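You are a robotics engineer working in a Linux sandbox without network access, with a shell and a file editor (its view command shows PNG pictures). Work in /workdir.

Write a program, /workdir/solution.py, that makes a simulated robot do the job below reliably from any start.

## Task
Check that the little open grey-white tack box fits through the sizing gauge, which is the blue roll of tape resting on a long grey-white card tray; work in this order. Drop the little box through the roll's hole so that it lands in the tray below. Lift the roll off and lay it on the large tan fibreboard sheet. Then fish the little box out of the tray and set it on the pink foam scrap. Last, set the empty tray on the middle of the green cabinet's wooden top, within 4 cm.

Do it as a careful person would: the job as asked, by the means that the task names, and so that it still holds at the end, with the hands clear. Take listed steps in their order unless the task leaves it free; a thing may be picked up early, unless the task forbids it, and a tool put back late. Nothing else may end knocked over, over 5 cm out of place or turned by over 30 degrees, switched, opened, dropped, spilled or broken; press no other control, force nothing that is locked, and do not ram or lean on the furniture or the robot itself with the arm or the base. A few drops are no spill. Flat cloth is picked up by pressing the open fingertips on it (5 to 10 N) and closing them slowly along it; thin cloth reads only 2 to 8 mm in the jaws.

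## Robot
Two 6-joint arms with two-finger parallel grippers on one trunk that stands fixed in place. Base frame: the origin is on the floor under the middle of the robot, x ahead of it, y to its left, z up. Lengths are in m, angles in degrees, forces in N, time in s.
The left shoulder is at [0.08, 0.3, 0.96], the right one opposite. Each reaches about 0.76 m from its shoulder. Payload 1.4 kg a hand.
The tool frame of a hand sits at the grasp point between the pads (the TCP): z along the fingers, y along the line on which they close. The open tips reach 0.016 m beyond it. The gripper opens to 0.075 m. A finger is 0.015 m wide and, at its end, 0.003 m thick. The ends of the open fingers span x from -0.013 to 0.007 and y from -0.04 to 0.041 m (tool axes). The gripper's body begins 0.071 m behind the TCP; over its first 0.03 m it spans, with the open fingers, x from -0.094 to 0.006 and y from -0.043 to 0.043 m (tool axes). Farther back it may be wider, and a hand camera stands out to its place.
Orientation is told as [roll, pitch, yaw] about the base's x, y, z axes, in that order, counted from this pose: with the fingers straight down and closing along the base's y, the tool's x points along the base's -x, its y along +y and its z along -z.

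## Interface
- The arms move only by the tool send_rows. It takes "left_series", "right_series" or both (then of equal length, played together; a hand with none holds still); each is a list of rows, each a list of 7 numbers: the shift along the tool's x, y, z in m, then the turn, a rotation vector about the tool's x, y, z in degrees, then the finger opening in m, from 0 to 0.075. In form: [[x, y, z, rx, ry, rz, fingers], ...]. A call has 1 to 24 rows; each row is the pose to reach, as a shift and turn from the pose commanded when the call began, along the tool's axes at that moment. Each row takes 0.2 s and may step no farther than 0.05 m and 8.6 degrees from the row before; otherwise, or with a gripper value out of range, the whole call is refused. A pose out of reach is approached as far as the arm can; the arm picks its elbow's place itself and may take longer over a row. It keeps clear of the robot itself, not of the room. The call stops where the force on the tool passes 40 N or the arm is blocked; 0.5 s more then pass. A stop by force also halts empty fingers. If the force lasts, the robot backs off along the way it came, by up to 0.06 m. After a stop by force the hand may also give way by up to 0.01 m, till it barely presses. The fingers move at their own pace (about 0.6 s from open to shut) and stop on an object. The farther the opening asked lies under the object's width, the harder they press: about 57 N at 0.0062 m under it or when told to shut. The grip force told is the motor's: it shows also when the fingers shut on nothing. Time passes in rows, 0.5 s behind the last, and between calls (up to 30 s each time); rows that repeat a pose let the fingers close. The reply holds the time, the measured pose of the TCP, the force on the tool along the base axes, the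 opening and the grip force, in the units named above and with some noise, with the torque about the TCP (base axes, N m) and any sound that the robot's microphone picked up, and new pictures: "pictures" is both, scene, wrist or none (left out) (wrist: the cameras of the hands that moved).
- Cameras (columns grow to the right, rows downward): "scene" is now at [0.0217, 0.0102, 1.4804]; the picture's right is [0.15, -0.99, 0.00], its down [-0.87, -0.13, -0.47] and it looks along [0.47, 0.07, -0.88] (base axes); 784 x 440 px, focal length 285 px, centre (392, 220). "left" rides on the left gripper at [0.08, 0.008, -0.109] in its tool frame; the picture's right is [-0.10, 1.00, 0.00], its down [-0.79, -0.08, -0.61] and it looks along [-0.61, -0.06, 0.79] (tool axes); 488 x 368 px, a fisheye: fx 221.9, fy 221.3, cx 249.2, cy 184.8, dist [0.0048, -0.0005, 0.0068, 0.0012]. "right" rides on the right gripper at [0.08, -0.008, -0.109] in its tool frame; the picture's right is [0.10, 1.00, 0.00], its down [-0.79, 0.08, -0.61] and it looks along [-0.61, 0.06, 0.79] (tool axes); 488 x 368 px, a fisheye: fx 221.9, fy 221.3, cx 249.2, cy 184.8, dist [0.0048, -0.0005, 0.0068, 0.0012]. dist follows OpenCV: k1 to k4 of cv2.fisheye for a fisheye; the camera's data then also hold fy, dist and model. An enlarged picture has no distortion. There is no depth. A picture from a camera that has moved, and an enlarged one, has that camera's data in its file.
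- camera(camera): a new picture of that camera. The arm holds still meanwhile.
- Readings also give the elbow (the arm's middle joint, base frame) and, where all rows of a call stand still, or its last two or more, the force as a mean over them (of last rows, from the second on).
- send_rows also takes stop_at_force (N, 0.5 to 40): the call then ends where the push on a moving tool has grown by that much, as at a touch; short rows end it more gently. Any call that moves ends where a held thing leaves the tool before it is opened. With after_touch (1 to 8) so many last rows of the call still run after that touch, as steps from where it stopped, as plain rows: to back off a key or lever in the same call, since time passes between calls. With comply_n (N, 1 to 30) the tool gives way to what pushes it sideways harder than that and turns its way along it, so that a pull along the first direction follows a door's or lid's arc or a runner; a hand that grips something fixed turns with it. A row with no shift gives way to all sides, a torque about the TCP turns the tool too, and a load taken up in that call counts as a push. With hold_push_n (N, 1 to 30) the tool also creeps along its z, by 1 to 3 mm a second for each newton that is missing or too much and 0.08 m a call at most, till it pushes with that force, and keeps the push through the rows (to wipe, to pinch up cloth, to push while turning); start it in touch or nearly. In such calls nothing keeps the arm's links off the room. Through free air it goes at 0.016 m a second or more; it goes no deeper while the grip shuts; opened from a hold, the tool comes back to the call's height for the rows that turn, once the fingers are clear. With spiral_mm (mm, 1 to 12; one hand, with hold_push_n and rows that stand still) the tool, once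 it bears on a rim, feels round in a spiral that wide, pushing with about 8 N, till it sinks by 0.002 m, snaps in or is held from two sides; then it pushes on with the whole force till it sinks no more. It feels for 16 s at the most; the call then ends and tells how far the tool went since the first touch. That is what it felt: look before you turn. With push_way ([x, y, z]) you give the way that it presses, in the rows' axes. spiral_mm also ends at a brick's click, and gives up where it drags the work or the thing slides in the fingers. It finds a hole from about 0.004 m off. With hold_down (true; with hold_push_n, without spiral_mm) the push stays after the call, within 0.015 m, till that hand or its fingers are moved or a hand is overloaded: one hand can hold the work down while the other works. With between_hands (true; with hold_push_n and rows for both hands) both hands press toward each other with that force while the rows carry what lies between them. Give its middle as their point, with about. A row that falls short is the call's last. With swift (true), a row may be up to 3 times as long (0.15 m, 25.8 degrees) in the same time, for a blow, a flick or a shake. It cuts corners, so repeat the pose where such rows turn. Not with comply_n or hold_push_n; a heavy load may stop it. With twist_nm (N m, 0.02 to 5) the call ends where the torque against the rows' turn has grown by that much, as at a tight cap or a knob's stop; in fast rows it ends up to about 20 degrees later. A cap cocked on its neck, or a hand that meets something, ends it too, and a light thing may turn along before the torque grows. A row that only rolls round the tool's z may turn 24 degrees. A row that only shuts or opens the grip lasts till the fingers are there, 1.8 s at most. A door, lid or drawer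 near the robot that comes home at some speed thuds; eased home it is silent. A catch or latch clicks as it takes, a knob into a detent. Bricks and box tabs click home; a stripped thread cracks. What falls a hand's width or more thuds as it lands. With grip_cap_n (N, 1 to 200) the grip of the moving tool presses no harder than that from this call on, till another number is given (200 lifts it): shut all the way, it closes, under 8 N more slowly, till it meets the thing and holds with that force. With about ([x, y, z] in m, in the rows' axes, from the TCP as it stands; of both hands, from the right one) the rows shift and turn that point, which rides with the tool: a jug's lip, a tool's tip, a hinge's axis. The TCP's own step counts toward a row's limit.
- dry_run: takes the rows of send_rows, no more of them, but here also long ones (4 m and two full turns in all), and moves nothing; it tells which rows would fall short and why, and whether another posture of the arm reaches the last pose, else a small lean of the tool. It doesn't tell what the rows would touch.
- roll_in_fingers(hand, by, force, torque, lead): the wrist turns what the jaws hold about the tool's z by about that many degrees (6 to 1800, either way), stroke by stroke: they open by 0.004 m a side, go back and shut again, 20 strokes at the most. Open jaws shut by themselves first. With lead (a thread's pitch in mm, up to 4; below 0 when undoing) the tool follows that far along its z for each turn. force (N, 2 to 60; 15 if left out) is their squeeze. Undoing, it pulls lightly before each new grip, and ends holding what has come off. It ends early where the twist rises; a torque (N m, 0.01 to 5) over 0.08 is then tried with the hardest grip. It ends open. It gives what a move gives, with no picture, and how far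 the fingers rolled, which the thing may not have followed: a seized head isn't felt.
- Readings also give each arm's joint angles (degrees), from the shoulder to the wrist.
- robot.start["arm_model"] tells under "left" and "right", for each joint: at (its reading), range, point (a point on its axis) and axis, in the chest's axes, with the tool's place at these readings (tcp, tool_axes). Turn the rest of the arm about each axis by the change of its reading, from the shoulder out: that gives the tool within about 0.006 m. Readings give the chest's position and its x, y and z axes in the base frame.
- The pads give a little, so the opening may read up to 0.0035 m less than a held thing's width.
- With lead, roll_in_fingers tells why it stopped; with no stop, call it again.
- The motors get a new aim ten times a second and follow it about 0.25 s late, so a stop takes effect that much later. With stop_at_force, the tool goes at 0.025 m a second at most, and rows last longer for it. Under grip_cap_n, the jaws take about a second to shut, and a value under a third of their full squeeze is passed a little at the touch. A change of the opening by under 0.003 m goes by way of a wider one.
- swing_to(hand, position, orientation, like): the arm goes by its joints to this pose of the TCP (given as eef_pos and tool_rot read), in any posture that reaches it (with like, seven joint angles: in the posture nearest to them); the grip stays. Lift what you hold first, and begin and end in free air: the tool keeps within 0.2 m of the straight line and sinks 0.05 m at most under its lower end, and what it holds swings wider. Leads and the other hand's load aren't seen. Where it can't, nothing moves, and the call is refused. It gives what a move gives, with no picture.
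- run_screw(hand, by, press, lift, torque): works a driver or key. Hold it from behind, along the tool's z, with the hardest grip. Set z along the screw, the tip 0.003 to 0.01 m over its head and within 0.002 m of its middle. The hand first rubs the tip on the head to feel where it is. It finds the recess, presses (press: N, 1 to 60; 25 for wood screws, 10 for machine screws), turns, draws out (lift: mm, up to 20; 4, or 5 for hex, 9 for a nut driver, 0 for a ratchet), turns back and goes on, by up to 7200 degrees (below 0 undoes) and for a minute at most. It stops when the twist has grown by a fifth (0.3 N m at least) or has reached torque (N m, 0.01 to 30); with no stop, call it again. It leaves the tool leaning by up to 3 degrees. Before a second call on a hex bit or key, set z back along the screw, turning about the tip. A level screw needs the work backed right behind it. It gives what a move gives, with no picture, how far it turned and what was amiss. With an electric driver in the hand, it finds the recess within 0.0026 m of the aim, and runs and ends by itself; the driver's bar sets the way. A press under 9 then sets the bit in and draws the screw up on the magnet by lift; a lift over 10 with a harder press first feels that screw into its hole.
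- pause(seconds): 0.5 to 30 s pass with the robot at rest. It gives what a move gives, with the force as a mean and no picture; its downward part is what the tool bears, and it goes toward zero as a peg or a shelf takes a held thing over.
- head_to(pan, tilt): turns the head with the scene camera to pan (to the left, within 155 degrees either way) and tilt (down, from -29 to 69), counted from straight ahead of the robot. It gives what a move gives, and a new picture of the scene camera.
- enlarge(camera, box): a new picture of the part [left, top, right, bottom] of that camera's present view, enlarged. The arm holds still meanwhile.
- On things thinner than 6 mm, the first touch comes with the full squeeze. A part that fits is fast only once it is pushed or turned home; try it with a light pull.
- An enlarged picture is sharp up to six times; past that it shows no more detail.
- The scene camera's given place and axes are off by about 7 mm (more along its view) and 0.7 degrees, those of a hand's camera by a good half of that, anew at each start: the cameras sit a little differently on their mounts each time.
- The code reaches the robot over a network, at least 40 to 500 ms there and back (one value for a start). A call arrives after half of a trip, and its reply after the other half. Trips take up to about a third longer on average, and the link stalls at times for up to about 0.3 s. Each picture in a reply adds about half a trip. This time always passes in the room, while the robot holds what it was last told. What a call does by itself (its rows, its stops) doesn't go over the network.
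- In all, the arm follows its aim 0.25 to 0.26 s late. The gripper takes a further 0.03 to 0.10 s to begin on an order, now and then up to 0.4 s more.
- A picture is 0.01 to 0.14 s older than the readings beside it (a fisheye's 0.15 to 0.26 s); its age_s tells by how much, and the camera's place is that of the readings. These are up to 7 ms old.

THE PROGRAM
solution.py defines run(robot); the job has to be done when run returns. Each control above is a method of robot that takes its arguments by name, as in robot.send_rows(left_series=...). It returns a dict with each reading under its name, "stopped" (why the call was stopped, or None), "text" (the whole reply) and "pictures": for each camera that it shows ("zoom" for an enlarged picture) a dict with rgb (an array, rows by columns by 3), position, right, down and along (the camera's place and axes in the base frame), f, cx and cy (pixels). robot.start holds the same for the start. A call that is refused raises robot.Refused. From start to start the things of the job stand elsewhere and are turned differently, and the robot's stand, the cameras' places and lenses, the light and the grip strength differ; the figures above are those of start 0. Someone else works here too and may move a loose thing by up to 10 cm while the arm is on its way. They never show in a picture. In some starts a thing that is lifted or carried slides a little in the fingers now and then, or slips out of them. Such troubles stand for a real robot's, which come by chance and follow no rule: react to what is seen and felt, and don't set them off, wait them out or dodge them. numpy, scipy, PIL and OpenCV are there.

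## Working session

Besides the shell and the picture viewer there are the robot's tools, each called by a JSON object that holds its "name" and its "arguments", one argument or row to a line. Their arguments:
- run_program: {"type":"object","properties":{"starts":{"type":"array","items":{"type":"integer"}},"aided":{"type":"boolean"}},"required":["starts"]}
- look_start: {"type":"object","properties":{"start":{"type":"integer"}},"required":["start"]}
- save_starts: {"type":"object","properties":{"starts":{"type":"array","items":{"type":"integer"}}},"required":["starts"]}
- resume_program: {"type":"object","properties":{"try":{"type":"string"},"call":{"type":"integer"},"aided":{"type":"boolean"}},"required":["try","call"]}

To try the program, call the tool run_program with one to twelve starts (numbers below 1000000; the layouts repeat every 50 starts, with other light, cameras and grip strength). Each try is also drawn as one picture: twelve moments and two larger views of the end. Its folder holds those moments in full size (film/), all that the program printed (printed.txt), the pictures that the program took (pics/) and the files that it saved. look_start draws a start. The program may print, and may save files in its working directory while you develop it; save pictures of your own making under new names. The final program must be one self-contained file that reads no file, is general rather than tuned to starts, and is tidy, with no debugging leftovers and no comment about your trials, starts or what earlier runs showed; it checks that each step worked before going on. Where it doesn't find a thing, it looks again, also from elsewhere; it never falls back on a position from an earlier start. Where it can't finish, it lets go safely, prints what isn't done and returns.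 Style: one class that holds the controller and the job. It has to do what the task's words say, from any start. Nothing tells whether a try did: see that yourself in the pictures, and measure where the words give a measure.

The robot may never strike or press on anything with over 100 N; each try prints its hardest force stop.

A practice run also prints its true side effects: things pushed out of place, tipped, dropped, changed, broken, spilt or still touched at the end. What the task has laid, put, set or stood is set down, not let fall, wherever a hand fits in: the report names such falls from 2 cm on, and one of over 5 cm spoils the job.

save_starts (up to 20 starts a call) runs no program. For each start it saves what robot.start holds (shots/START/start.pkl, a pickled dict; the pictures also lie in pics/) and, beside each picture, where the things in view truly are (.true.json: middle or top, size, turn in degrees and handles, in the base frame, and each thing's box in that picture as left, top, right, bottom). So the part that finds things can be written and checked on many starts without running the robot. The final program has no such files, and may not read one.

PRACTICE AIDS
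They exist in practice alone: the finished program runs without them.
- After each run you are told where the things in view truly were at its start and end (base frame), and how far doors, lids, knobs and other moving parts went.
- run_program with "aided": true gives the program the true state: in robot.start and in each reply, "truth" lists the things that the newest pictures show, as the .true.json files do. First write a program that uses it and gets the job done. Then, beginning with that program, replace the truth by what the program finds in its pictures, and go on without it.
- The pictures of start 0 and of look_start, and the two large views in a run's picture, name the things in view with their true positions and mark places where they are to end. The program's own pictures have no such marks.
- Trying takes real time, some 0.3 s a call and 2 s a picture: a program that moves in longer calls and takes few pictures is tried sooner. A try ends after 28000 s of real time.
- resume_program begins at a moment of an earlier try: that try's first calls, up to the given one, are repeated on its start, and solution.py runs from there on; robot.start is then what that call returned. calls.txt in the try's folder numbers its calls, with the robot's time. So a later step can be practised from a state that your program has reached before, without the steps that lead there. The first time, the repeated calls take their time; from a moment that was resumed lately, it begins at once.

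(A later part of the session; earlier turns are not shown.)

View /workdir/dev/a.png

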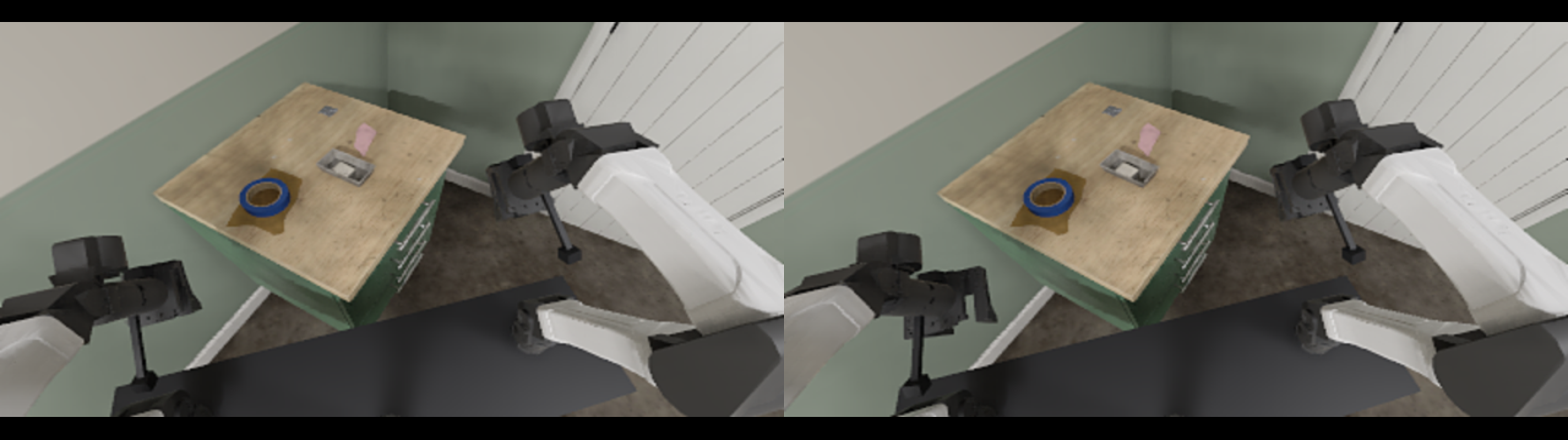

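```bash
cd /workdir; wc -l dev/main.py; sed -n 1,420p dev/main.py
```

```text
1266 dev/main.py
"""Gauge the tack box through the tape roll, then put roll, box and tray in their places.

The head camera surveys the cabinet top before and after every step.  Close to a
thing, the hand camera fits that thing's edge model, which tells where the hand
truly is.  Grasp and set-down are planned together, for reach and clearance.
Lengths are in metres, angles in degrees, poses are 4 x 4 matrices in the base frame.
"""
import itertools

import cv2
import numpy as np
from scipy.spatial.transform import Rotation

# The things.  A solid's frame lies in its middle, with z toward its opening.
TOP_Z = 0.87
FLAT = 0.002
SIZE = {"box": np.array([0.050, 0.036, 0.016]), "tray": np.array([0.135, 0.075, 0.030]),
        "roll": np.array([0.112, 0.112, 0.025]), "top": np.array([0.601, 0.580, 0.041])}
WALL = {"box": 0.0015, "tray": 0.0026, "roll": 0.0165}
TAPER = {"box": 0.001, "tray": 0.0068, "top": 0.0}
FLARE = {"box": 0.0, "tray": 11.0}
ROUNDING = {"box": 0.002, "tray": 0.004, "top": 0.0}
TRAY_FLOOR = 0.004
CORE_RADIUS = 0.0425
UNREST = {"box": (0.012, 8.0), "tray": (0.003, 0.7), "roll": (0.02, 4.0)}
MARGIN = {"sheet": 0.03, "foam": 0.01}
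SOLIDS = ("roll", "tray", "box")
FLATS = ("sheet", "foam")
CORNERS = np.array(list(itertools.product((-0.5, 0.5), repeat=3)))

# The robot.  Hand measures are in the tool frame.
SIDE = {"left": 1.0, "right": -1.0}
DOWN = np.diag([-1.0, 1.0, -1.0])
UP = np.array([0.0, 0.0, 1.0])
TIP = np.array([0.0, 0.0, 0.016])
PIVOT = 0.6 * TIP
CAMERA = np.array([0.088, 0.0, -0.119])
CAMERA_RADIUS = 0.017
OPEN = 0.075
TILTS = np.r_[-30.0:46.0:4.0, 46.0:69.0:2.0]

# The plan view of the room on which colours and flat things are mapped.
CELL = 0.002
MAP_ORIGIN = np.array([0.1, -0.7])
MAP_SHAPE = (700, 575)

# How brightness, warmth and pinkness (rows) rise and fall (columns) outward across an edge.
EDGES = {"rim": [[0, 1], [2, 0], [2, 0]], "cavity": [[1, 0], [0, 0], [0, 0]],
         "foot": [[0.7, 0.7], [2, 0], [2, 0]], "tape": [[0, 0], [0.3, 0], [0, 0]],
         "core": [[0, 0], [0, 0.3], [0, 0]], "foam": [[0, 0], [0, 0], [0, 4]],
         "sheet": [[0, 0], [0, 1.5], [0, 0]], "top": [[0, 0.5], [0, 2], [0, 0]],
         "finger": [[0.5, 0], [0, 0], [0, 0]]}
EDGE_KIND = {name: index for index, name in enumerate(EDGES)}
EDGE_GAIN = np.array(list(EDGES.values()), np.float32)


def pose(position, rotation=np.eye(3)):
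    """Pose matrix, or a stack of them."""
    position = np.asarray(position, float)
    result = np.zeros(np.broadcast_shapes(position.shape[:-1], rotation.shape[:-2]) + (4, 4))
    result[..., :3, :3], result[..., :3, 3], result[..., 3, 3] = rotation, position, 1.0
    return result


def turn(axis, degrees):
    """Rotation matrix about one base axis, or a stack of them."""
    vector = np.multiply.outer(degrees, np.eye(3)["xyz".index(axis)])
    return Rotation.from_rotvec(vector, degrees=True).as_matrix()


def twist(rotation):
    return Rotation.from_matrix(rotation).as_rotvec(degrees=True)


def unit(vectors):
    return vectors / (np.linalg.norm(vectors, axis=-1, keepdims=True) + 1e-12)


def carry_points(frame, points):
    return points @ np.swapaxes(frame[..., :3, :3], -1, -2) + frame[..., None, :3, 3]


def local_points(frame, points):
    return (points - frame[..., None, :3, 3]) @ frame[..., :3, :3]


def shifted(frame, offset):
    return pose(frame[..., :3, 3] + offset, frame[..., :3, :3])


def levelled(rotation):
    """The nearest rotation that rests on a face."""
    axis = np.abs(rotation[2]).argmax()
    return Rotation.align_vectors([UP], [rotation[:, axis] * np.sign(rotation[2, axis])])[0].as_matrix() @ rotation


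def lean(rotation):
    return np.degrees(np.arccos(min(1.0, np.abs(rotation[2]).max())))


def project(picture, points):
    """Pixels of base-frame points."""
    d = (points - picture["position"]) @ np.array([picture["right"], picture["down"], picture["along"]]).T
    if picture.get("model") == "fisheye":
        radius = np.hypot(d[..., 0], d[..., 1]) + 1e-12
        angle = np.arctan2(radius, d[..., 2])
        gain = angle * np.polyval([*picture["dist"][::-1], 1.0], angle ** 2) / radius
    else:
        gain = 1.0 / np.maximum(d[..., 2], 1e-3)
    return np.stack([picture["cx"] + picture["f"] * gain * d[..., 0],
                     picture["cy"] + picture.get("fy", picture["f"]) * gain * d[..., 1]], -1)


def rays(picture, pixels):
    """Lines of sight through pixels of a picture without distortion."""
    flat = (pixels - [picture["cx"], picture["cy"]]) / picture["f"]
    return flat @ np.array([picture["right"], picture["down"]]) + picture["along"]


def moved_camera(picture, motion):
    axes = {key: motion[:3, :3] @ picture[key] for key in ("right", "down", "along")}
    return {**picture, **axes, "position": motion[:3, :3] @ picture["position"] + motion[:3, 3]}


def sample(image, pixels):
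    pixels = pixels.astype(np.float32)
    return cv2.remap(image, pixels[..., 0], pixels[..., 1], cv2.INTER_LINEAR, borderMode=cv2.BORDER_REPLICATE)


def in_picture(picture, pixels):
    return ((pixels >= 0) & (pixels <= np.array(picture["rgb"].shape[1::-1]) - 1)).all(-1)


def colours(rgb, blur):
    """Brightness, warmth and pinkness as logarithms, so that light and colour cast only add offsets."""
    red, green, blue = np.moveaxis(np.log(cv2.GaussianBlur(rgb.astype(np.float32), (0, 0), blur) + 12), 2, 0)
    return np.dstack([(red + green + blue) / 3, red - blue, (red + blue) / 2 - green])


def edge_response(slope, gain):
    return (np.maximum(slope, 0) * gain[..., 0] + np.maximum(-slope, 0) * gain[..., 1]).sum(-1)


def cells(points):
    return (points[..., :2] - MAP_ORIGIN) / CELL


def line(start, end, spacing):
    count = max(2, int(np.linalg.norm(end - start) / spacing))
    return np.linspace(start, end, count + 2)[1:-1]


def circle(count):
    angle = np.linspace(0, 2 * np.pi, count, endpoint=False)
    return np.c_[np.cos(angle), np.sin(angle), np.zeros(count)]


class Gauger:
    """The controller of both arms and the job."""

    def __init__(self, robot):
        self.robot = robot
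        self.reading = robot.start
        self.aim = {hand: self.read_pose(hand) for hand in SIDE}
        self.trim = {hand: np.zeros(3) for hand in SIDE}
        self.bias = {hand: (np.zeros(3), np.eye(3)) for hand in SIDE}
        self.gap = {hand: OPEN for hand in SIDE}
        self.lens = {hand: moved_camera(robot.start["pictures"][hand], np.linalg.inv(self.aim[hand]))
                     for hand in SIDE}
        self.mount = {}
        self.parked = set()
        self.head = None
        self.head_fix = np.eye(4)
        self.things = {}
        self.outline = {}
        self.held = None
        self.missed = []
        self.relayed = False
        self.slipped = False
        self.box_dropped = False
        self.shell = {name: self.shell_points(name) for name in SOLIDS}
        columns, rows = np.meshgrid(np.arange(MAP_SHAPE[1]), np.arange(MAP_SHAPE[0]))
        self.floor_plan = np.dstack([MAP_ORIGIN[0] + CELL * columns, MAP_ORIGIN[1] + CELL * rows,
                                     np.full(MAP_SHAPE, TOP_Z + FLAT)])

    # ------------------------------------------------------------------ shapes

    @staticmethod
    def shell_points(name):
        """Points along a solid's edges, for clearance tests."""
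        half = SIZE[name] / 2
        if name == "roll":
            return np.vstack([circle(72) * radius + UP * half[2] * side
                              for radius in (half[0], half[0] - WALL[name]) for side in (-1, 1)])
        inner = half - [WALL[name], WALL[name], 0]
        points = [CORNERS * 2 * half]
        for a, b in itertools.combinations(CORNERS * 2, 2):
            if (a != b).sum() == 1:
                points.append(line(a * half, b * half, 0.004))
                if a[2] == b[2] == 1:
                    points.append(line(a * inner, b * inner, 0.004))
        return np.vstack(points)

    @staticmethod
    def solid_distance(name, points, hollow=True):
        """Roughly how far points in a solid's frame lie outside its material."""
        beyond = np.abs(points) - SIZE[name] / 2
        if name == "roll":
            sideways = np.hypot(points[..., 0], points[..., 1]) - SIZE[name][0] / 2
            cavity = -sideways - WALL[name]
        else:
            sideways = beyond[..., :2].max(-1)
            cavity = np.minimum(-sideways, points[..., 2] + SIZE[name][2] / 2) - WALL[name]
        outside = np.maximum(sideways, beyond[..., 2])
        return np.maximum(outside, cavity) if hollow else outside

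    @staticmethod
    def hand_distance(points, gap, hollow=True):
        """Roughly how far points in the tool frame lie outside the hand; unless hollow, its jaws count as filled."""
        x, aside, back = points[..., 0], np.abs(points[..., 1]) - gap / 2, TIP[2] - points[..., 2]
        finger = np.maximum.reduce([-back, back - 0.09, x - 0.007, (-x - 0.007 - 0.85 * back) * 0.76,
                                    (aside - 0.003 - 0.28 * back) * 0.96])
        if hollow:
            finger = np.maximum(finger, -aside)
        body = np.maximum.reduce([x - 0.007, -0.094 - x, np.abs(points[..., 1]) - 0.07, 0.08 - back])
        return np.minimum(finger, body)

    def edges(self, name, eye):
        """The edges of a model that show from an eye in its frame: points, tangents, outward ways, kinds."""
        if name in FLATS:
            points = self.outline[name]
            tangents = unit(np.roll(points, -1, 0) - np.roll(points, 1, 0))
            return points, tangents, np.cross(tangents, UP), np.full(len(points), EDGE_KIND[name])
        if name == "roll":
            radius, _, height = SIZE[name] / 2
            out = circle(72)
            top = UP * height * np.sign(eye[2])
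            tape = out * radius + np.where((out @ eye > radius)[:, None], -top, top)
            out = np.vstack([out, out])
            kinds = np.repeat([EDGE_KIND["tape"], EDGE_KIND["core"]], 72)
            return np.vstack([tape, out[:72] * CORE_RADIUS + top]), np.cross(UP, out), out, kinds
        pieces = self.finger_edges(name) if name in SIDE else self.block_edges(name, eye)
        rows = [(point, unit(end - start), out, EDGE_KIND[kind])
                for start, end, out, kind, spacing in pieces for point in line(start, end, spacing)]
        return tuple(np.array(column) for column in zip(*rows))

    @staticmethod
    def block_edges(name, eye):
        half = SIZE[name] / 2
        spacing = half[0] / 9
        foot = half - [TAPER[name], TAPER[name], 0]
        facing = lambda axis, sign: eye[axis] * sign > half[axis]
        for a, b in itertools.combinations(CORNERS * 2, 2):
            if (a != b).sum() != 1:
                continue
            out = (a + b) / 2
            first, second = np.flatnonzero(out)
            start, end = (corner * (half if corner[2] > 0 else foot) for corner in (a, b))
            if not out[2]:
                aside = unit(np.cross(UP, eye - start))
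                start, end = (p + ROUNDING[name] * (aside * np.sign(aside @ out) - out) for p in (start, end))
            if facing(first, out[first]) != facing(second, out[second]) and (out[2] or abs(unit(eye)[2]) < 0.8):
                kind = "top" if name == "top" else "rim" if out[2] > 0 and facing(2, 1) else "foot"
                yield start, end, out, kind, spacing
            if name != "top" and out[2] > 0 and facing(2, 1):
                inner = half - [WALL[name], WALL[name], 0]
                yield a * inner, b * inner, out * [1, 1, 0], "cavity", spacing

    def finger_edges(self, hand):
        """The outline of both fingertips as the hand's own camera sees it, about the point between them."""
        back = [(0.0062, 0.0034, -0.0015), (0.0062, 0.0060, -0.0140), (0.0062, 0.0082, -0.0260)]
        pad = [(0.0030, -0.0001, 0.0), (-0.0070, 0.0, -0.0005), (-0.0220, 0.0002, -0.0180)]
        for side in (-1, 1):
            place = lambda p: np.array([p[0], side * (p[1] + self.reading[hand + "_finger_gap"] / 2), p[2]])
            for chain, way in ((back, side), (pad, -side)):
                for a, b in zip(chain, chain[1:]):
                    yield place(a), place(b), np.array([0.0, way, 0.0]), "finger", 0.0012
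            yield place((0.0065, 0.0005, 0.0)), place((0.0065, 0.0028, 0.0)), UP, "finger", 0.0004

    def radius(self, name):
        if name in FLATS:
            return np.linalg.norm(self.outline[name], axis=1).max()
        return 0.045 if name in SIDE else np.linalg.norm(SIZE[name]) / 2 * (0.75 if name == "roll" else 1.0)

    def height(self, name):
        """The level of a solid's highest point."""
        return carry_points(self.things[name], self.shell[name])[:, 2].max()

    def depth_map(self, name):
        """How far each cell of the plan view lies inside a flat thing or the top; below zero outside it."""
        outline = self.outline[name] if name in FLATS else CORNERS[[1, 3, 7, 5]] * SIZE[name]
        mask = np.zeros(MAP_SHAPE, np.uint8)
        cv2.fillPoly(mask, [np.round(cells(carry_points(self.things[name], outline))).astype(np.int32)], 1)
        inside, outside = (cv2.distanceTransform(m, cv2.DIST_L2, 5) for m in (mask, 1 - mask))
        return (inside - outside) * CELL

    @staticmethod
    def on_map(plan, points):
        index = np.clip(np.round(cells(points)).astype(int), 0, np.array(MAP_SHAPE[::-1]) - 1)
        return plan[index[..., 1], index[..., 0]]

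    # ------------------------------------------------------------ model fitting

    def visible(self, name, points, picture):
        """Which points of a thing are hidden neither by another solid nor by the hand that looks."""
        steps = np.arange(0.004, 0.24 if name in FLATS else 0.12, 0.002)[:, None]
        sight = (points[:, None] + unit(picture["position"] - points)[:, None] * steps).reshape(-1, 3)
        hidden = np.zeros(len(sight), bool)
        if name not in SIDE:
            for other in SOLIDS:
                if other != name and other in self.things:
                    hidden |= self.solid_distance(other, local_points(self.things[other], sight)) < 0.001
            if "tool" in picture:
                hidden |= self.hand_distance(local_points(picture["tool"], sight), picture["gap"]) < 0.001
        return ~hidden.reshape(len(points), -1).any(1) & in_picture(picture, project(picture, points))

    def seen_edges(self, name, frame, picture, view):
        """A model's visible edge points, with their pixels and outward normals in a view, and their share."""
        points, tangents, outward, kinds = self.edges(name, local_points(frame, picture["position"][None])[0])
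        keep = self.visible(name, carry_points(frame, points), picture)
        pixels, ahead, outside = (project(view, carry_points(frame, points[keep] + 1e-4 * way))
                                  for way in (0.0, tangents[keep], outward[keep]))
        normals = unit(ahead - pixels)[:, ::-1] * [-1, 1]
        normals *= np.sign((normals * (outside - pixels)).sum(1))[:, None]
        return points[keep], pixels, normals, kinds[keep], keep.mean()

    @staticmethod
    def facing_view(picture, centre, half_width, scale):
        """The picture redrawn as a camera would see it that looks straight at a point; scale in pixels a metre."""
        distance = np.linalg.norm(centre - picture["position"])
        along = unit(centre - picture["position"])
        right = unit(np.cross(picture["down"], along))
        view = {"position": picture["position"], "right": right, "down": np.cross(along, right), "along": along}
        native = np.linalg.norm(project(picture, centre + 1e-3 * right) - project(picture, centre)) * 1e3
        scale = min(scale, 1.2 * native)
        middle = int(half_width * scale) + 12
        view.update(f=scale * distance, cx=middle, cy=middle)
        grid = np.dstack(np.meshgrid(np.arange(2 * middle + 1), np.arange(2 * middle + 1)))
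        source = colours(picture["rgb"], max(0.8, 0.6 * native / scale))
        view["colours"] = sample(source, project(picture, picture["position"] + rays(view, grid)))
        return view

    def search(self, name, picture, guesses, reach):
        """The likeliest few poses among neighbouring guesses, each slid over the picture by up to reach."""
        centre, radius = guesses[0][:3, 3], self.radius(name)
        distance = np.linalg.norm(centre - picture["position"])
        view = self.facing_view(picture, centre, 1.4 * radius + reach, 40 / radius)
        down, across = np.gradient(view["colours"], axis=(0, 1))
        span = int(reach * view["f"] / distance) + 1
        maps, found = {}, []
        for guess in guesses:
            _, pixels, normals, kinds, _ = self.seen_edges(name, guess, picture, view)
            ways = np.round(np.arctan2(normals[:, 1], normals[:, 0]) * 8 / np.pi).astype(int) % 16
            total = np.zeros((2 * span + 1, 2 * span + 1), np.float32)
            for (u, v), key in zip(np.clip(np.round(pixels).astype(int), 0, len(down) - 1), zip(kinds, ways)):
                if key not in maps:
                    angle = key[1] * np.pi / 8
                    response = edge_response(across * np.cos(angle) + down * np.sin(angle), EDGE_GAIN[key[0]])
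                    strength = np.minimum(response / 0.08, 1).astype(np.float32)
                    maps[key] = np.pad(0.7 * cv2.dilate(strength, np.ones((3, 3))) + 0.3 * strength, span)
                total += maps[key][v:v + 2 * span + 1, u:u + 2 * span + 1]
            v, u = np.unravel_index(total.argmax(), total.shape)
            slide = ((u - span) * view["right"] + (v - span) * view["down"]) / view["f"]
            found.append((total.max() / (len(pixels) + 10),
                          shifted(guess, slide * np.linalg.norm(guess[:3, 3] - view["position"]))))
        return [frame for _, frame in sorted(found, key=lambda pair: -pair[0])[:4]]

    @staticmethod
    def snap(view, pixels, normals, kinds, span):
        """The best edge within span pixels along each normal, and how clear it is."""
        steps = np.arange(-span - 1, span + 2)
        profile = sample(view["colours"], pixels[:, None] + steps[:, None] * normals[:, None])
        response = edge_response((profile[:, 2:] - profile[:, :-2]) / 2, EDGE_GAIN[kinds][:, None])
        steps = steps[1:-1]
        best = np.clip((response * np.exp(-0.5 * (steps / span) ** 2)).argmax(1), 1, len(steps) - 2)
        before, peak, after = (response[np.arange(len(best)), best + k] for k in (-1, 0, 1))
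        offset = steps[best] + np.clip(0.5 * (after - before) / np.maximum(2 * peak - before - after, 1e-6), -1, 1)
        return pixels + offset[:, None] * normals, np.clip((peak - 0.008) / 0.02, 0, 1)

    def refine(self, name, picture, frame, prior, spread, axes=np.eye(3)):
        """Draw a pose onto the picture's edges, held to a prior by a spread along and about some axes.

        Gives the pose and the share of its edges that were found.
        """
        radius = self.radius(name)
        view = self.facing_view(picture, frame[:3, 3], 1.5 * radius, max(600, 110 / radius))
        nudge = lambda f, d: pose(f[:3, 3] + d[:3], Rotation.from_rotvec(d[3:], degrees=True).as_matrix() @ f[:3, :3])
        axes = np.kron(np.eye(2), axes)
        stiffness = axes / np.square(spread) @ axes.T
        probe = np.array([1e-5] * 3 + [1e-2] * 3)
        for span in (10, 8, 6, 4, 3, 3):
            points, pixels, normals, kinds, share = self.seen_edges(name, frame, picture, view)
            if share < 0.15:
                return frame, 0.0
            targets, clarity = self.snap(view, pixels, normals, kinds, span)
            miss = lambda f: ((project(view, carry_points(f, points)) - targets) * normals).sum(1)
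            for _ in range(2):
                error = miss(frame)
                slope = np.stack([miss(nudge(frame, step)) - error for step in np.diag(probe)], 1) / probe
                weight = clarity / (1 + (4 * error / span) ** 2) / 4
                offset = np.r_[frame[:3, 3] - prior[:3, 3], twist(frame[:3, :3] @ prior[:3, :3].T)]
                frame = nudge(frame, -np.linalg.solve(slope.T @ (slope * weight[:, None]) + stiffness,
                                                      slope.T @ (weight * error) + stiffness @ offset))
        return frame, (clarity * (np.abs(miss(frame)) < 1.5)).sum() / (len(points) + 5)

    def fit(self, name, picture, guess, reach, spread, yaws=(0,), depths=(0,)):
        """Find a model near a guess.  spread: how far its height (m) and its lean (degrees) may be off."""
        sight = unit(guess[:3, 3] - picture["position"])
        guesses = [pose(guess[:3, 3] + sight * depth, turn("z", yaw) @ guess[:3, :3])
                   for depth in depths for yaw in ((0,) if name == "roll" else yaws)]
        spread = [0.05, 0.05, spread[0], spread[1], spread[1], 0.01 if name == "roll" else 30]
        fits = [self.refine(name, picture, start, pose([*start[:2, 3], guess[2, 3]], start[:3, :3]), spread)
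                for start in self.search(name, picture, guesses, reach)]
        return max(fits, key=lambda pair: pair[1])

    # ------------------------------------------------------------------ pictures

    def picture(self, camera, centre=None, radius=0.0):
        """A new picture with its camera in the true place, enlarged about a point if one is given."""
        if camera == "scene":
```

```bash
cd /workdir; sed -n 420,860p dev/main.py
```

```text
        if camera == "scene":
            whole, fix = self.head, self.head_fix
        else:
            read, true = self.read_pose(camera), self.hand_pose(camera)
            whole = moved_camera(self.lens[camera], read)
            fix = true @ pose(self.mount.get(camera, np.zeros(3))) @ np.linalg.inv(read)
        frame = np.array(whole["rgb"].shape[1::-1])
        low, high = np.zeros(2), frame
        if centre is not None:
            axes = np.array([whole["right"], whole["down"], whole["along"]])
            pixels = project(moved_camera(whole, fix), centre + radius * np.vstack([axes, -axes]))
            low, high = np.clip(pixels.min(0), 0, frame - 20), np.clip(pixels.max(0), 20, frame)
        if (high - low).min() < 20 or (high - low).max() > 0.55 * frame[0] and camera != "scene" or centre is None:
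            result = self.robot.camera(camera=camera)["pictures"][camera]
        else:
            box = [int(value) for value in (*low, *high)]
            result = self.robot.enlarge(camera=camera, box=box)["pictures"]["zoom"]
        result = moved_camera(result, fix)
        if camera != "scene":
            result.update(tool=true, gap=self.reading[camera + "_finger_gap"])
        return result

    def colour_masks(self, picture):
        """Plan-view masks of the things' colours, judged against the wood in the same picture."""
        pixels = project(picture, self.floor_plan)
        plan = sample(colours(picture["rgb"], 0.8), pixels)
        shown = in_picture(picture, pixels)
        if "top" in self.things:
            depth = self.depth_map("top")
            bare, region = shown & (depth > 0), shown & (depth > -0.04)
        else:
            tape = self.blobs(shown & (plan[..., 1] < np.median(plan[..., 1][shown]) - 0.45), 0.003)
            if not tape:
                return {}
            bare, region = shown & (np.linalg.norm(self.floor_plan - tape[0][1], axis=2) < 0.16), shown
        if not bare.any():
            return {}
        bare &= plan[..., 0] > np.percentile(plan[..., 0][bare], 90) - 0.6
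        bright, warm, pink = np.moveaxis(plan - np.median(plan[bare], axis=0), 2, 0)
        foam = (pink > 0.085) & (warm > -0.3) & (bright > -0.6)
        grey = (warm < -0.13) & (warm > -0.5) & (pink > -0.02) & ~foam & (bright > -0.7)
        masks = {"roll": warm < -0.55, "sheet": (warm > 0.17) & (bright > -0.9), "foam": foam,
                 "top": (warm > -0.11) & (bright > -0.55) & (pink > -0.04), "tray": grey, "box": grey}
        return {name: mask & region for name, mask in masks.items()}

    def blobs(self, mask, least_area):
        """The mask's patches with their middles, the largest first."""
        mask = cv2.morphologyEx(mask.astype(np.uint8), cv2.MORPH_OPEN, np.ones((3, 3), np.uint8))
        count, labels, stats, middles = cv2.connectedComponentsWithStats(mask)
        order = sorted(range(1, count), key=lambda i: -stats[i, cv2.CC_STAT_AREA])
        return [(labels == i, np.array([*(MAP_ORIGIN + CELL * middles[i]), TOP_Z + FLAT]))
                for i in order if stats[i, cv2.CC_STAT_AREA] * CELL ** 2 >= least_area]

    @staticmethod
    def at_level(point, eye, level):
        """A point moved along its line of sight to a height."""
        return eye + (point - eye) * (level - eye[2]) / (point[2] - eye[2])

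    def covered(self, picture, names, margin):
        """The cells of the plan view that these solids hide."""
        mask = np.zeros(MAP_SHAPE, np.uint8)
        for name in names:
            if name in self.things:
                points = carry_points(self.things[name], self.shell[name])
                shadow = [self.at_level(point, picture["position"], TOP_Z) for point in points[::3]]
                cv2.fillConvexPoly(mask, cv2.convexHull(np.round(cells(np.array(shadow))).astype(np.int32)), 1)
        return cv2.dilate(mask, np.ones((2 * int(margin / CELL) + 1,) * 2, np.uint8)) > 0

    # -------------------------------------------------------------------- survey

    def turn_head(self, pan, tilt):
        """Aim the head, find the cabinet top, and correct the camera's place so that the top lies level."""
        self.head = self.robot.head_to(pan=pan, tilt=tilt)["pictures"]["scene"]
        masks = self.colour_masks(self.head)
        patches = self.blobs(masks["top"] | masks["sheet"], 0.1) if masks else []
        if not patches:
            return False
        middle, _, angle = cv2.minAreaRect(np.argwhere(patches[0][0])[:, ::-1].astype(np.float32))
        guess = pose([*(MAP_ORIGIN + CELL * np.array(middle)), TOP_Z - SIZE["top"][2] / 2], turn("z", angle))
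        top, quality = self.fit("top", self.head, guess, 0.04, (0.008, 0.5), yaws=(-3, 0, 3, 87, 90, 93))
        if quality < 0.4:
            return False
        eye, level = self.head["position"], levelled(top[:3, :3])
        fix = level @ top[:3, :3].T
        middle = eye + fix @ (top[:3, 3] - eye)
        shift = self.head["along"] * (guess[2, 3] - middle[2]) / self.head["along"][2]
        self.things["top"] = pose(middle + shift, level)
        self.head_fix = pose(eye - fix @ eye + shift, fix)
        return True

    def survey(self):
        """Park the hands and find everything with the head camera, trying other views for what does not show."""
        for hand in SIDE:
            self.park(hand)
        for name in SOLIDS + FLATS:
            self.things.pop(name, None)
        for attempt, (pan, tilt) in enumerate([(0, 52), (-15, 58), (15, 58), (0, 45)]):
            if attempt > 1:
                for hand in SIDE:
                    self.park(hand, aside=True)
            if (attempt or "top" not in self.things) and not self.turn_head(pan, tilt):
                continue
            overview = self.picture("scene", self.things["top"][:3, 3], 0.37)
            masks, close_ups = self.colour_masks(overview), []
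            for name in SOLIDS + FLATS:
                if name in SOLIDS and name not in self.things:
                    self.find_solid(name, overview, masks[name], close_ups)
                elif name not in self.things:
                    self.find_flat(name, overview, masks[name])
            missing = set(SOLIDS + FLATS) - set(self.things)
            if not missing or missing == {"box"} and self.box_dropped and self.roll_on_tray():
                return

    def find_solid(self, name, overview, mask, close_ups):
        """Check the places where a solid may be in enlarged pictures, and keep the pose that fits."""
        eye, half = overview["position"], SIZE[name][2] / 2
        mask = mask & ~self.covered(overview, SOLIDS, 0.004) & (self.depth_map("top") > -0.012)
        patches = self.blobs(mask, 0.0004 if name == "box" else 0.0025)
        if name == "box":
            brightness = sample(colours(overview["rgb"], 0.8), project(overview, self.floor_plan))[..., 0]
            patches.sort(key=lambda patch: -np.percentile(brightness[patch[0]], 80))
        places = [self.at_level(middle, eye, TOP_Z + half + 0.015 * (name == "roll")) for _, middle in patches[:3]]
        if name == "tray" and self.roll_on_tray():
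            places.insert(0, np.array([*self.things["roll"][:2, 3], TOP_Z + half]))
        if name == "box" and "tray" in self.things:
            inside = carry_points(self.things["tray"], np.array([[x, 0, -0.004] for x in (0, -0.035, 0.035)]))
            places = [*inside, *places] if self.box_dropped else [*places, *inside]
        tumbled = {"box": [*turn("x", [180, 90, 60, 30]), *turn("y", [90, 60, 30])],
                   "roll": turn("z", np.arange(0, 360, 45)) @ turn("x", 20), "tray": []}
        best, best_quality = None, 0.55 if name == "box" else 0.45
        for rest, place in itertools.product([np.eye(3), *tumbled[name]], places):
            close_up = next((picture for centre, picture in close_ups
                             if np.linalg.norm((centre - place)[:2]) + self.radius(name) < 0.085), None)
            if close_up is None:
                close_up = self.picture("scene", place, 0.085)
                close_ups.append((place, close_up))
            yaws = np.arange(0, 180 if abs(rest[2, 2]) > 0.99 else 360, 10 if name == "box" else 6)
            frame, quality = self.fit(name, close_up, pose(place, rest), 0.03, UNREST[name], yaws)
            quality -= 0.2 * (rest[2, 2] < 0.9)
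            if quality > best_quality and self.supported(name, frame):
                frame = self.resting(name, frame, eye)
                if not (name == "box" and self.cuts_tray(frame)):
                    best, best_quality = frame, quality
            if best_quality > 0.66:
                break
        if best is not None:
            self.things[name] = best

    def supported(self, name, frame):
        """Whether a fitted pose lies over the top, at a height where the thing can rest."""
        bottom = carry_points(frame, self.shell[name])[:, 2].min() - TOP_Z
        return self.on_map(self.depth_map("top"), frame[:3, 3]) > -0.01 and -0.025 < bottom < 0.075

    def cuts_tray(self, frame):
        """Whether a box at this pose would pass through the tray's wall."""
        if "tray" not in self.things:
            return False
        points = local_points(self.things["tray"], carry_points(frame, self.shell["box"]))
        aside = (np.abs(points) - SIZE["tray"] / 2)[points[:, 2] < 0.01, :2].max(1)
        return (aside < -0.012).any() and (aside > 0.003).any()

    def resting(self, name, frame, eye):
        """A fitted pose put down, along its line of sight, on what lies under it."""
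        rotation = levelled(frame[:3, :3]) if lean(frame[:3, :3]) < 8 else frame[:3, :3]
        drop = -(self.shell[name] @ rotation[2]).min()
        levels = [TOP_Z + FLAT * any(self.on_map(self.depth_map(flat), frame[:3, 3]) > 0
                                     for flat in FLATS if flat in self.things)]
        if name == "roll":
            levels.append(TOP_Z + SIZE["tray"][2])
        if name == "box":
            for other in ("tray", "roll"):
                if other in self.things:
                    over = local_points(self.things[other], frame[None, :3, 3]) * [1, 1, 0]
                    if self.solid_distance(other, over, hollow=False)[0] < 0:
                        levels.append(self.height(other))
                        levels[0] += TRAY_FLOOR * (other == "tray")
        level = min(levels, key=lambda z: abs(z + drop - frame[2, 3]))
        if lean(rotation) > 1 and frame[2, 3] - drop > levels[0] + 0.01:
            return frame
        return pose(self.at_level(frame[:3, 3], eye, level + drop), rotation)

    def find_flat(self, name, overview, mask):
        """Trace a flat thing; where less of it shows than before, lay its known outline over what does."""
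        hidden = self.covered(overview, SOLIDS, 0.004)
        patches = self.blobs(mask & ~hidden & (self.depth_map("top") > (-0.04 if name == "sheet" else -0.01)), 0.0003)
        if not patches:
            return
        patch = np.any([part for part, middle in patches if np.linalg.norm(middle - patches[0][1]) < 0.17], axis=0)
        known = self.outline.get(name)
        if known is not None and patch.sum() * CELL ** 2 < 0.93 * cv2.contourArea(known[:, :2].astype(np.float32)):
            self.things[name] = self.overlay(name, patch, hidden)
        else:
            self.trace(name, overview, patch)

    def overlay(self, name, patch, hidden):
        """The pose at which a flat thing's outline covers most of a patch and least of what else shows."""
        half = int(self.radius(name) / CELL) + 1
        corner = np.round(np.argwhere(patch).mean(0)).astype(int)
        score = np.pad(np.where(patch, 1, hidden - 1.0).astype(np.float32), 2 * half)
        score = score[corner[0]:corner[0] + 4 * half + 1, corner[1]:corner[1] + 4 * half + 1]
        fits = []
        for rotation in turn("z", np.arange(0.0, 360.0, 3.0)):
            shape = np.zeros((2 * half + 1,) * 2, np.float32)
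            cv2.fillPoly(shape, [np.round((self.outline[name] @ rotation.T)[:, :2] / CELL + half).astype(np.int32)], 1)
            _, best, _, place = cv2.minMaxLoc(cv2.matchTemplate(score, shape, cv2.TM_CCORR))
            middle = MAP_ORIGIN + CELL * (corner[::-1] + place - half)
            fits.append((best, pose([*middle, TOP_Z + FLAT], rotation)))
        return max(fits, key=lambda pair: pair[0])[1]

    def trace(self, name, overview, patch):
        """Take a flat thing's outline from its patch, sharpened on the picture's edges."""
        contours = cv2.findContours(patch.astype(np.uint8), cv2.RETR_EXTERNAL, cv2.CHAIN_APPROX_NONE)[0]
        contour = contours[0] if len(contours) == 1 else cv2.convexHull(np.vstack(contours))
        ring = MAP_ORIGIN + CELL * contour[::-1 if cv2.contourArea(contour, True) < 0 else 1, 0]
        ring = np.vstack([ring, ring[:1]])
        along = np.r_[0, np.cumsum(np.linalg.norm(np.diff(ring, axis=0), axis=1))]
        marks = np.linspace(0, along[-1], 80, endpoint=False)
        points = np.c_[np.interp(marks, along, ring[:, 0]), np.interp(marks, along, ring[:, 1]),
                       np.full(len(marks), TOP_Z + FLAT)]
        outward = np.cross(unit(np.roll(points, -1, 0) - np.roll(points, 1, 0)), UP)
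        pixels = project(overview, points)
        normals = unit(project(overview, points + 1e-4 * outward) - pixels)
        pixels, _ = self.snap({"colours": colours(overview["rgb"], 0.8)}, pixels, normals,
                              np.full(len(marks), EDGE_KIND[name]), 3)
        eye = overview["position"]
        points = np.array([self.at_level(eye + ray, eye, TOP_Z + FLAT) for ray in rays(overview, pixels)])
        moments = cv2.moments(points[:, :2].astype(np.float32))
        middle = np.array([moments["m10"] / moments["m00"], moments["m01"] / moments["m00"], TOP_Z + FLAT])
        self.things[name], self.outline[name] = pose(middle), points - middle

    # ---------------------------------------------------------- looks from a hand

    def calibrate_camera(self, hand):
        """Find where the hand's camera sits on its mount, from the fingertips in its picture."""
        tips = self.hand_pose(hand) @ pose(TIP)
        picture = self.picture(hand, tips[:3, 3], 0.058)
        start = self.search(hand, picture, [tips], 0.012)[0]
        frame, quality = self.refine(hand, picture, start, tips, [0.005] * 3 + [0.4] * 3)
        if quality > 0.5:
            self.mount[hand] = tips[:3, :3].T @ (tips[:3, 3] - frame[:3, 3])

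    def look_at(self, hand, name):
        """Correct where the hand is from a thing seen near its surveyed place.  False if it is not there.

        The tray stands in for a box that lies in it.  After failed attempts, the look is wider and less strict.
        """
        landmark = "tray" if name == "box" and self.box_in_tray() else name
        known, reach, strict = self.things[landmark], 0.055 if self.missed else 0.035, len(self.missed) < 2
        picture = self.picture(hand, known[:3, 3], self.radius(landmark) + reach - 0.01)
        spread = (0.006, 2.0) if name in FLATS else (0.015, 5.0)
        seen, quality = self.fit(landmark, picture, known, reach, spread, (0, -7, 7), (0, -0.012, 0.012))
        fix = known @ np.linalg.inv(seen)
        tool = fix @ picture["tool"]
        if (quality < (0.6 if strict and name in SOLIDS else 0.45) or np.linalg.norm(twist(fix[:3, :3])) > 14
                or np.linalg.norm((tool - picture["tool"])[:3, 3]) > reach):
            return False
        self.set_hand_pose(hand, tool)
        if landmark == name or not strict:
            return True
        picture, box = {**moved_camera(picture, fix), "tool": tool}, self.things[name]
        return self.refine(name, picture, box, box, [0.003, 0.003, 0.001, 1.0, 1.0, 3.0])[1] > 0.33

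    def look_in_hand(self, hand):
        """Measure how the held thing sits in the fingers, where it can only slide along the pads and swing on them."""
        _, name, seat = self.held
        tool = self.hand_pose(hand)
        picture = self.picture(hand, (tool @ seat)[:3, 3], self.radius(name) + 0.015)
        guesses = [tool @ pose(PIVOT, turn("y", swing)) @ pose(-PIVOT) @ seat for swing in (0, -10, 10, -22, 22)]
        spread = [0.004, 0.001, 0.004, 1.5, 8.0, 1.5]
        fits = [self.refine(name, picture, start, guesses[0], spread, tool[:3, :3])
                for start in [guesses[0], *self.search(name, picture, guesses, 0.012)]]
        counts = [len(self.seen_edges(name, frame, picture, picture)[0]) for frame, _ in fits]
        scores = [quality * np.sqrt(count / (max(counts) + 1)) - 10 * np.linalg.norm((frame - guesses[0])[:3, 3])
                  - 0.008 * np.linalg.norm(twist(frame[:3, :3] @ guesses[0][:3, :3].T))
                  for (frame, quality), count in zip(fits, counts)]
        seen, quality = fits[np.argmax(scores)]
        if quality > 0.45:
            self.held = (hand, name, np.linalg.inv(tool) @ seen)
            self.things[name] = seen

    # -------------------------------------------------------------------- motion

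    @staticmethod
    def shoulder(hand):
        return np.array([0.06, 0.3 * SIDE[hand], 0.96])

    def read_pose(self, hand):
        rotation = Rotation.from_euler("xyz", self.reading[hand + "_tool_rot"], degrees=True).as_matrix()
        return pose(self.reading[hand + "_eef_pos"], rotation @ DOWN)

    def arm_plane(self, hand, tools):
        away = tools[..., :3, 3] - self.shoulder(hand)
        return turn("z", np.degrees(np.arctan2(away[..., 1], away[..., 0])))

    def biased(self, hand, tools, sign=1):
        """What the readings say when the hand truly stands at these poses; with sign -1, the reverse."""
        offset, rotation = self.bias[hand]
        plane = self.arm_plane(hand, tools)
        rotation = plane @ (rotation if sign > 0 else rotation.T) @ np.swapaxes(plane, -1, -2)
        return pose(tools[..., :3, 3] + sign * plane @ offset, rotation @ tools[..., :3, :3])

    def hand_pose(self, hand):
        return self.biased(hand, self.read_pose(hand), -1)

    def set_hand_pose(self, hand, tool):
        read = self.read_pose(hand)
        plane = self.arm_plane(hand, read)
        self.bias[hand] = (plane.T @ (read[:3, 3] - tool[:3, 3]), plane.T @ read[:3, :3] @ tool[:3, :3].T @ plane)
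        if self.held:
            self.things[self.held[1]] = tool @ self.held[2]

    def posture(self, hand, tools):
        """Inverse kinematics: the stretch left in the arm, the wrist's pitch, and the least room to any joint limit."""
        tools = self.biased(hand, tools)
        wrist = pose(tools[..., :3, 3] + tools[..., :3, :3] @ [-0.044, 0, -0.1664])
        plane = np.swapaxes(self.arm_plane(hand, wrist), -1, -2)
        axes = plane @ tools[..., :3, :3]
        out, _, rise = np.moveaxis((plane @ (wrist[..., :3, 3] - self.shoulder(hand))[..., None])[..., 0], -1, 0)
        slope = np.arctan2(axes[..., 2, 2], axes[..., 0, 2])
        out, rise = out - 0.02 - 0.074 * np.cos(slope), rise - 0.074 * np.sin(slope)
        upper, fore, span = 0.264, 0.2522, np.hypot(out, rise)
        bend = np.arccos(np.clip((span ** 2 - upper ** 2 - fore ** 2) / (2 * upper * fore), -1, 1))
        lift = np.arctan2(rise, out) + np.arctan2(fore * np.sin(bend), upper + fore * np.cos(bend))
        pitch = np.degrees(lift - bend - slope) - 13.76
        across = axes[..., 0, :] * np.sin(slope)[..., None] - axes[..., 2, :] * np.cos(slope)[..., None]
        roll = np.degrees(np.arctan2(across[..., 1], across[..., 0]))
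        yaw = np.degrees(np.arcsin(np.clip(axes[..., 1, 2], -1, 1)))
        room = np.minimum.reduce([88 - np.abs(pitch), 118 - np.abs(roll), 70 - np.abs(yaw), 160 - np.degrees(bend)])
        return upper + fore - span, pitch, room

    def send(self, hand, aims, **options):
        """Command a series of poses as read.  False if the arm was stopped or fell short."""
        self.parked.discard(hand)
        for first in range(0, len(aims), 24):
            chunk = aims[first:first + 24]
            steps = np.linalg.inv(self.aim[hand]) @ chunk
            rows = np.c_[steps[:, :3, 3], twist(steps[:, :3, :3]), np.full(len(steps), self.gap[hand])]
            self.reading = self.robot.send_rows(**{hand + "_series": rows.tolist()}, **options)
            self.aim[hand], stopped = chunk[-1], self.reading["stopped"]
            if stopped:
                break
        self.settle(hand)
        if self.held:
            self.things[self.held[1]] = self.hand_pose(self.held[0]) @ self.held[2]
        if stopped or np.linalg.norm((self.read_pose(hand) - self.aim[hand])[:3, 3] + self.trim[hand]) > 0.035:
            self.aim[hand], self.trim[hand] = self.read_pose(hand), np.zeros(3)
            return False
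        return True

    def settle(self, hand):
        """Wait till the soft arm has come to rest, so that readings and pictures agree."""
        for _ in range(6):
            before = self.read_pose(hand)
            self.reading = self.robot.pause(seconds=0.5)
            if np.linalg.norm((self.read_pose(hand) - before)[:3, 3]) < 0.002:
                break

    @staticmethod
    def between(start, end, step):
        """Poses from one to another, at most step and 6 degrees apart, never turning through the wrist's back."""
        angles = [Rotation.from_matrix(p[:3, :3] @ DOWN).as_euler("ZXY", degrees=True) for p in (start, end)]
        count = int(max(np.linalg.norm(end[:3, 3] - start[:3, 3]) / step, np.linalg.norm(angles[1] - angles[0]) / 6)) + 1
        rotations = Rotation.from_euler("ZXY", np.linspace(*angles, count + 1)[1:], degrees=True).as_matrix()
        return pose(np.linspace(start[:3, 3], end[:3, 3], count + 1)[1:], rotations @ DOWN)

    def within_reach(self, hand, tools):
        """The poses, drawn toward the shoulder or tilted outward where the arm could not take them."""
        tools = tools.copy()
        for _ in range(40):
            stretch, pitch, _ = self.posture(hand, tools)
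            far, steep = stretch < 0.002, pitch > 86
            if not (far | steep).any():
                break
            plane = self.arm_plane(hand, tools)
            tools[..., :3, 3] -= 0.002 * plane[..., :3, 0] * far[..., None]
            outward = plane @ turn("y", -1.0 * steep) @ np.swapaxes(plane, -1, -2)
            tools[..., :3, :3] = outward @ tools[..., :3, :3]
        return tools

    def follow(self, hand, tools, step, **options):
        """Move through true poses."""
        stops = [self.aim[hand], *shifted(self.biased(hand, tools), self.trim[hand])]
        return self.send(hand, np.vstack([self.between(a, b, step) for a, b in zip(stops, stops[1:])]), **options)

    def approach(self, hand, tool, tolerance, tries=3, **options):
        """Move straight to a nearby pose, then make up for what the joints' friction holds back."""
        gain, last = np.full(3, 0.8), np.zeros(3)
        for _ in range(tries + 1):
            if not self.follow(hand, tool[None], 0.012, **options):
                return False
            miss = tool[:3, 3] - self.hand_pose(hand)[:3, 3]
            if np.linalg.norm(miss[:2]) < tolerance[0] and abs(miss[2]) < tolerance[1]:
                break
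            overshot = miss * last < 0
            gain[overshot] *= (last / (last - miss + 1e-9))[overshot]
            self.trim[hand], last = np.clip(self.trim[hand] + gain * miss, -0.014, [0.014, 0.014, 0.028]), miss
        return True

    def travel(self, hand, goal):
        """Move to a pose, rising no higher on the way than the things on the top require."""
        start = self.hand_pose(hand)
        margin = 0.012 if self.held else 0.03
        for rise in np.arange(0, 0.13, 0.015):
            level = max(start[2, 3], goal[2, 3]) + rise
            high = [shifted(frame, UP * (level - frame[2, 3])) for frame in (start, goal)]
            across = self.within_reach(hand, self.between(*high, 0.015))
            if self.clearance(across, self.gap[hand], *(self.held or ())[1:]).min() > margin:
                break
        way = [self.within_reach(hand, self.between(start, high[0], 0.02)) if level > start[2, 3] + 0.004 else [],
               self.within_reach(hand, self.between(*high, 0.028 if self.held else 0.04)),
               self.within_reach(hand, self.between(high[1], goal, 0.02)) if level > goal[2, 3] + 0.004 else []]
        self.trim[hand] = np.zeros(3)
        return self.follow(hand, np.array([frame for part in way for frame in part]), 0.048)

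    def rise(self, hand, by):
        start = self.hand_pose(hand)
        self.trim[hand][2] = np.clip((self.aim[hand] - self.read_pose(hand))[2, 3], 0.0, 0.028)
        return self.follow(hand, self.within_reach(hand, self.between(start, shifted(start, UP * by), 0.015)), 0.03)

    def grip(self, hand, gap, **options):
        self.gap[hand] = gap
        self.send(hand, self.aim[hand][None], **options)
        return self.reading[hand + "_finger_gap"]

    def park(self, hand, aside=False):
        """Take an empty hand out of the head camera's view of the top."""
        if hand in self.parked and not aside:
            return
        goal = pose([0.22 if aside else 0.28, 0.3 * SIDE[hand], 1.0], turn("y", -25) @ DOWN)
        for _ in range(3):
            low = 0.97 - self.hand_pose(hand)[2, 3]
            if (low < 0.01 or self.rise(hand, low)) and self.travel(hand, goal):
                break
        self.parked.add(hand)

    # ------------------------------------------------------------------ planning

    def clearance(self, tools, gap, own=None, seat=None):
        """For each tool pose, the least room that the hand and what it carries have to the solids.

        Only the hand's own thing may come between the fingers.  With a seat, it is carried there.
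```

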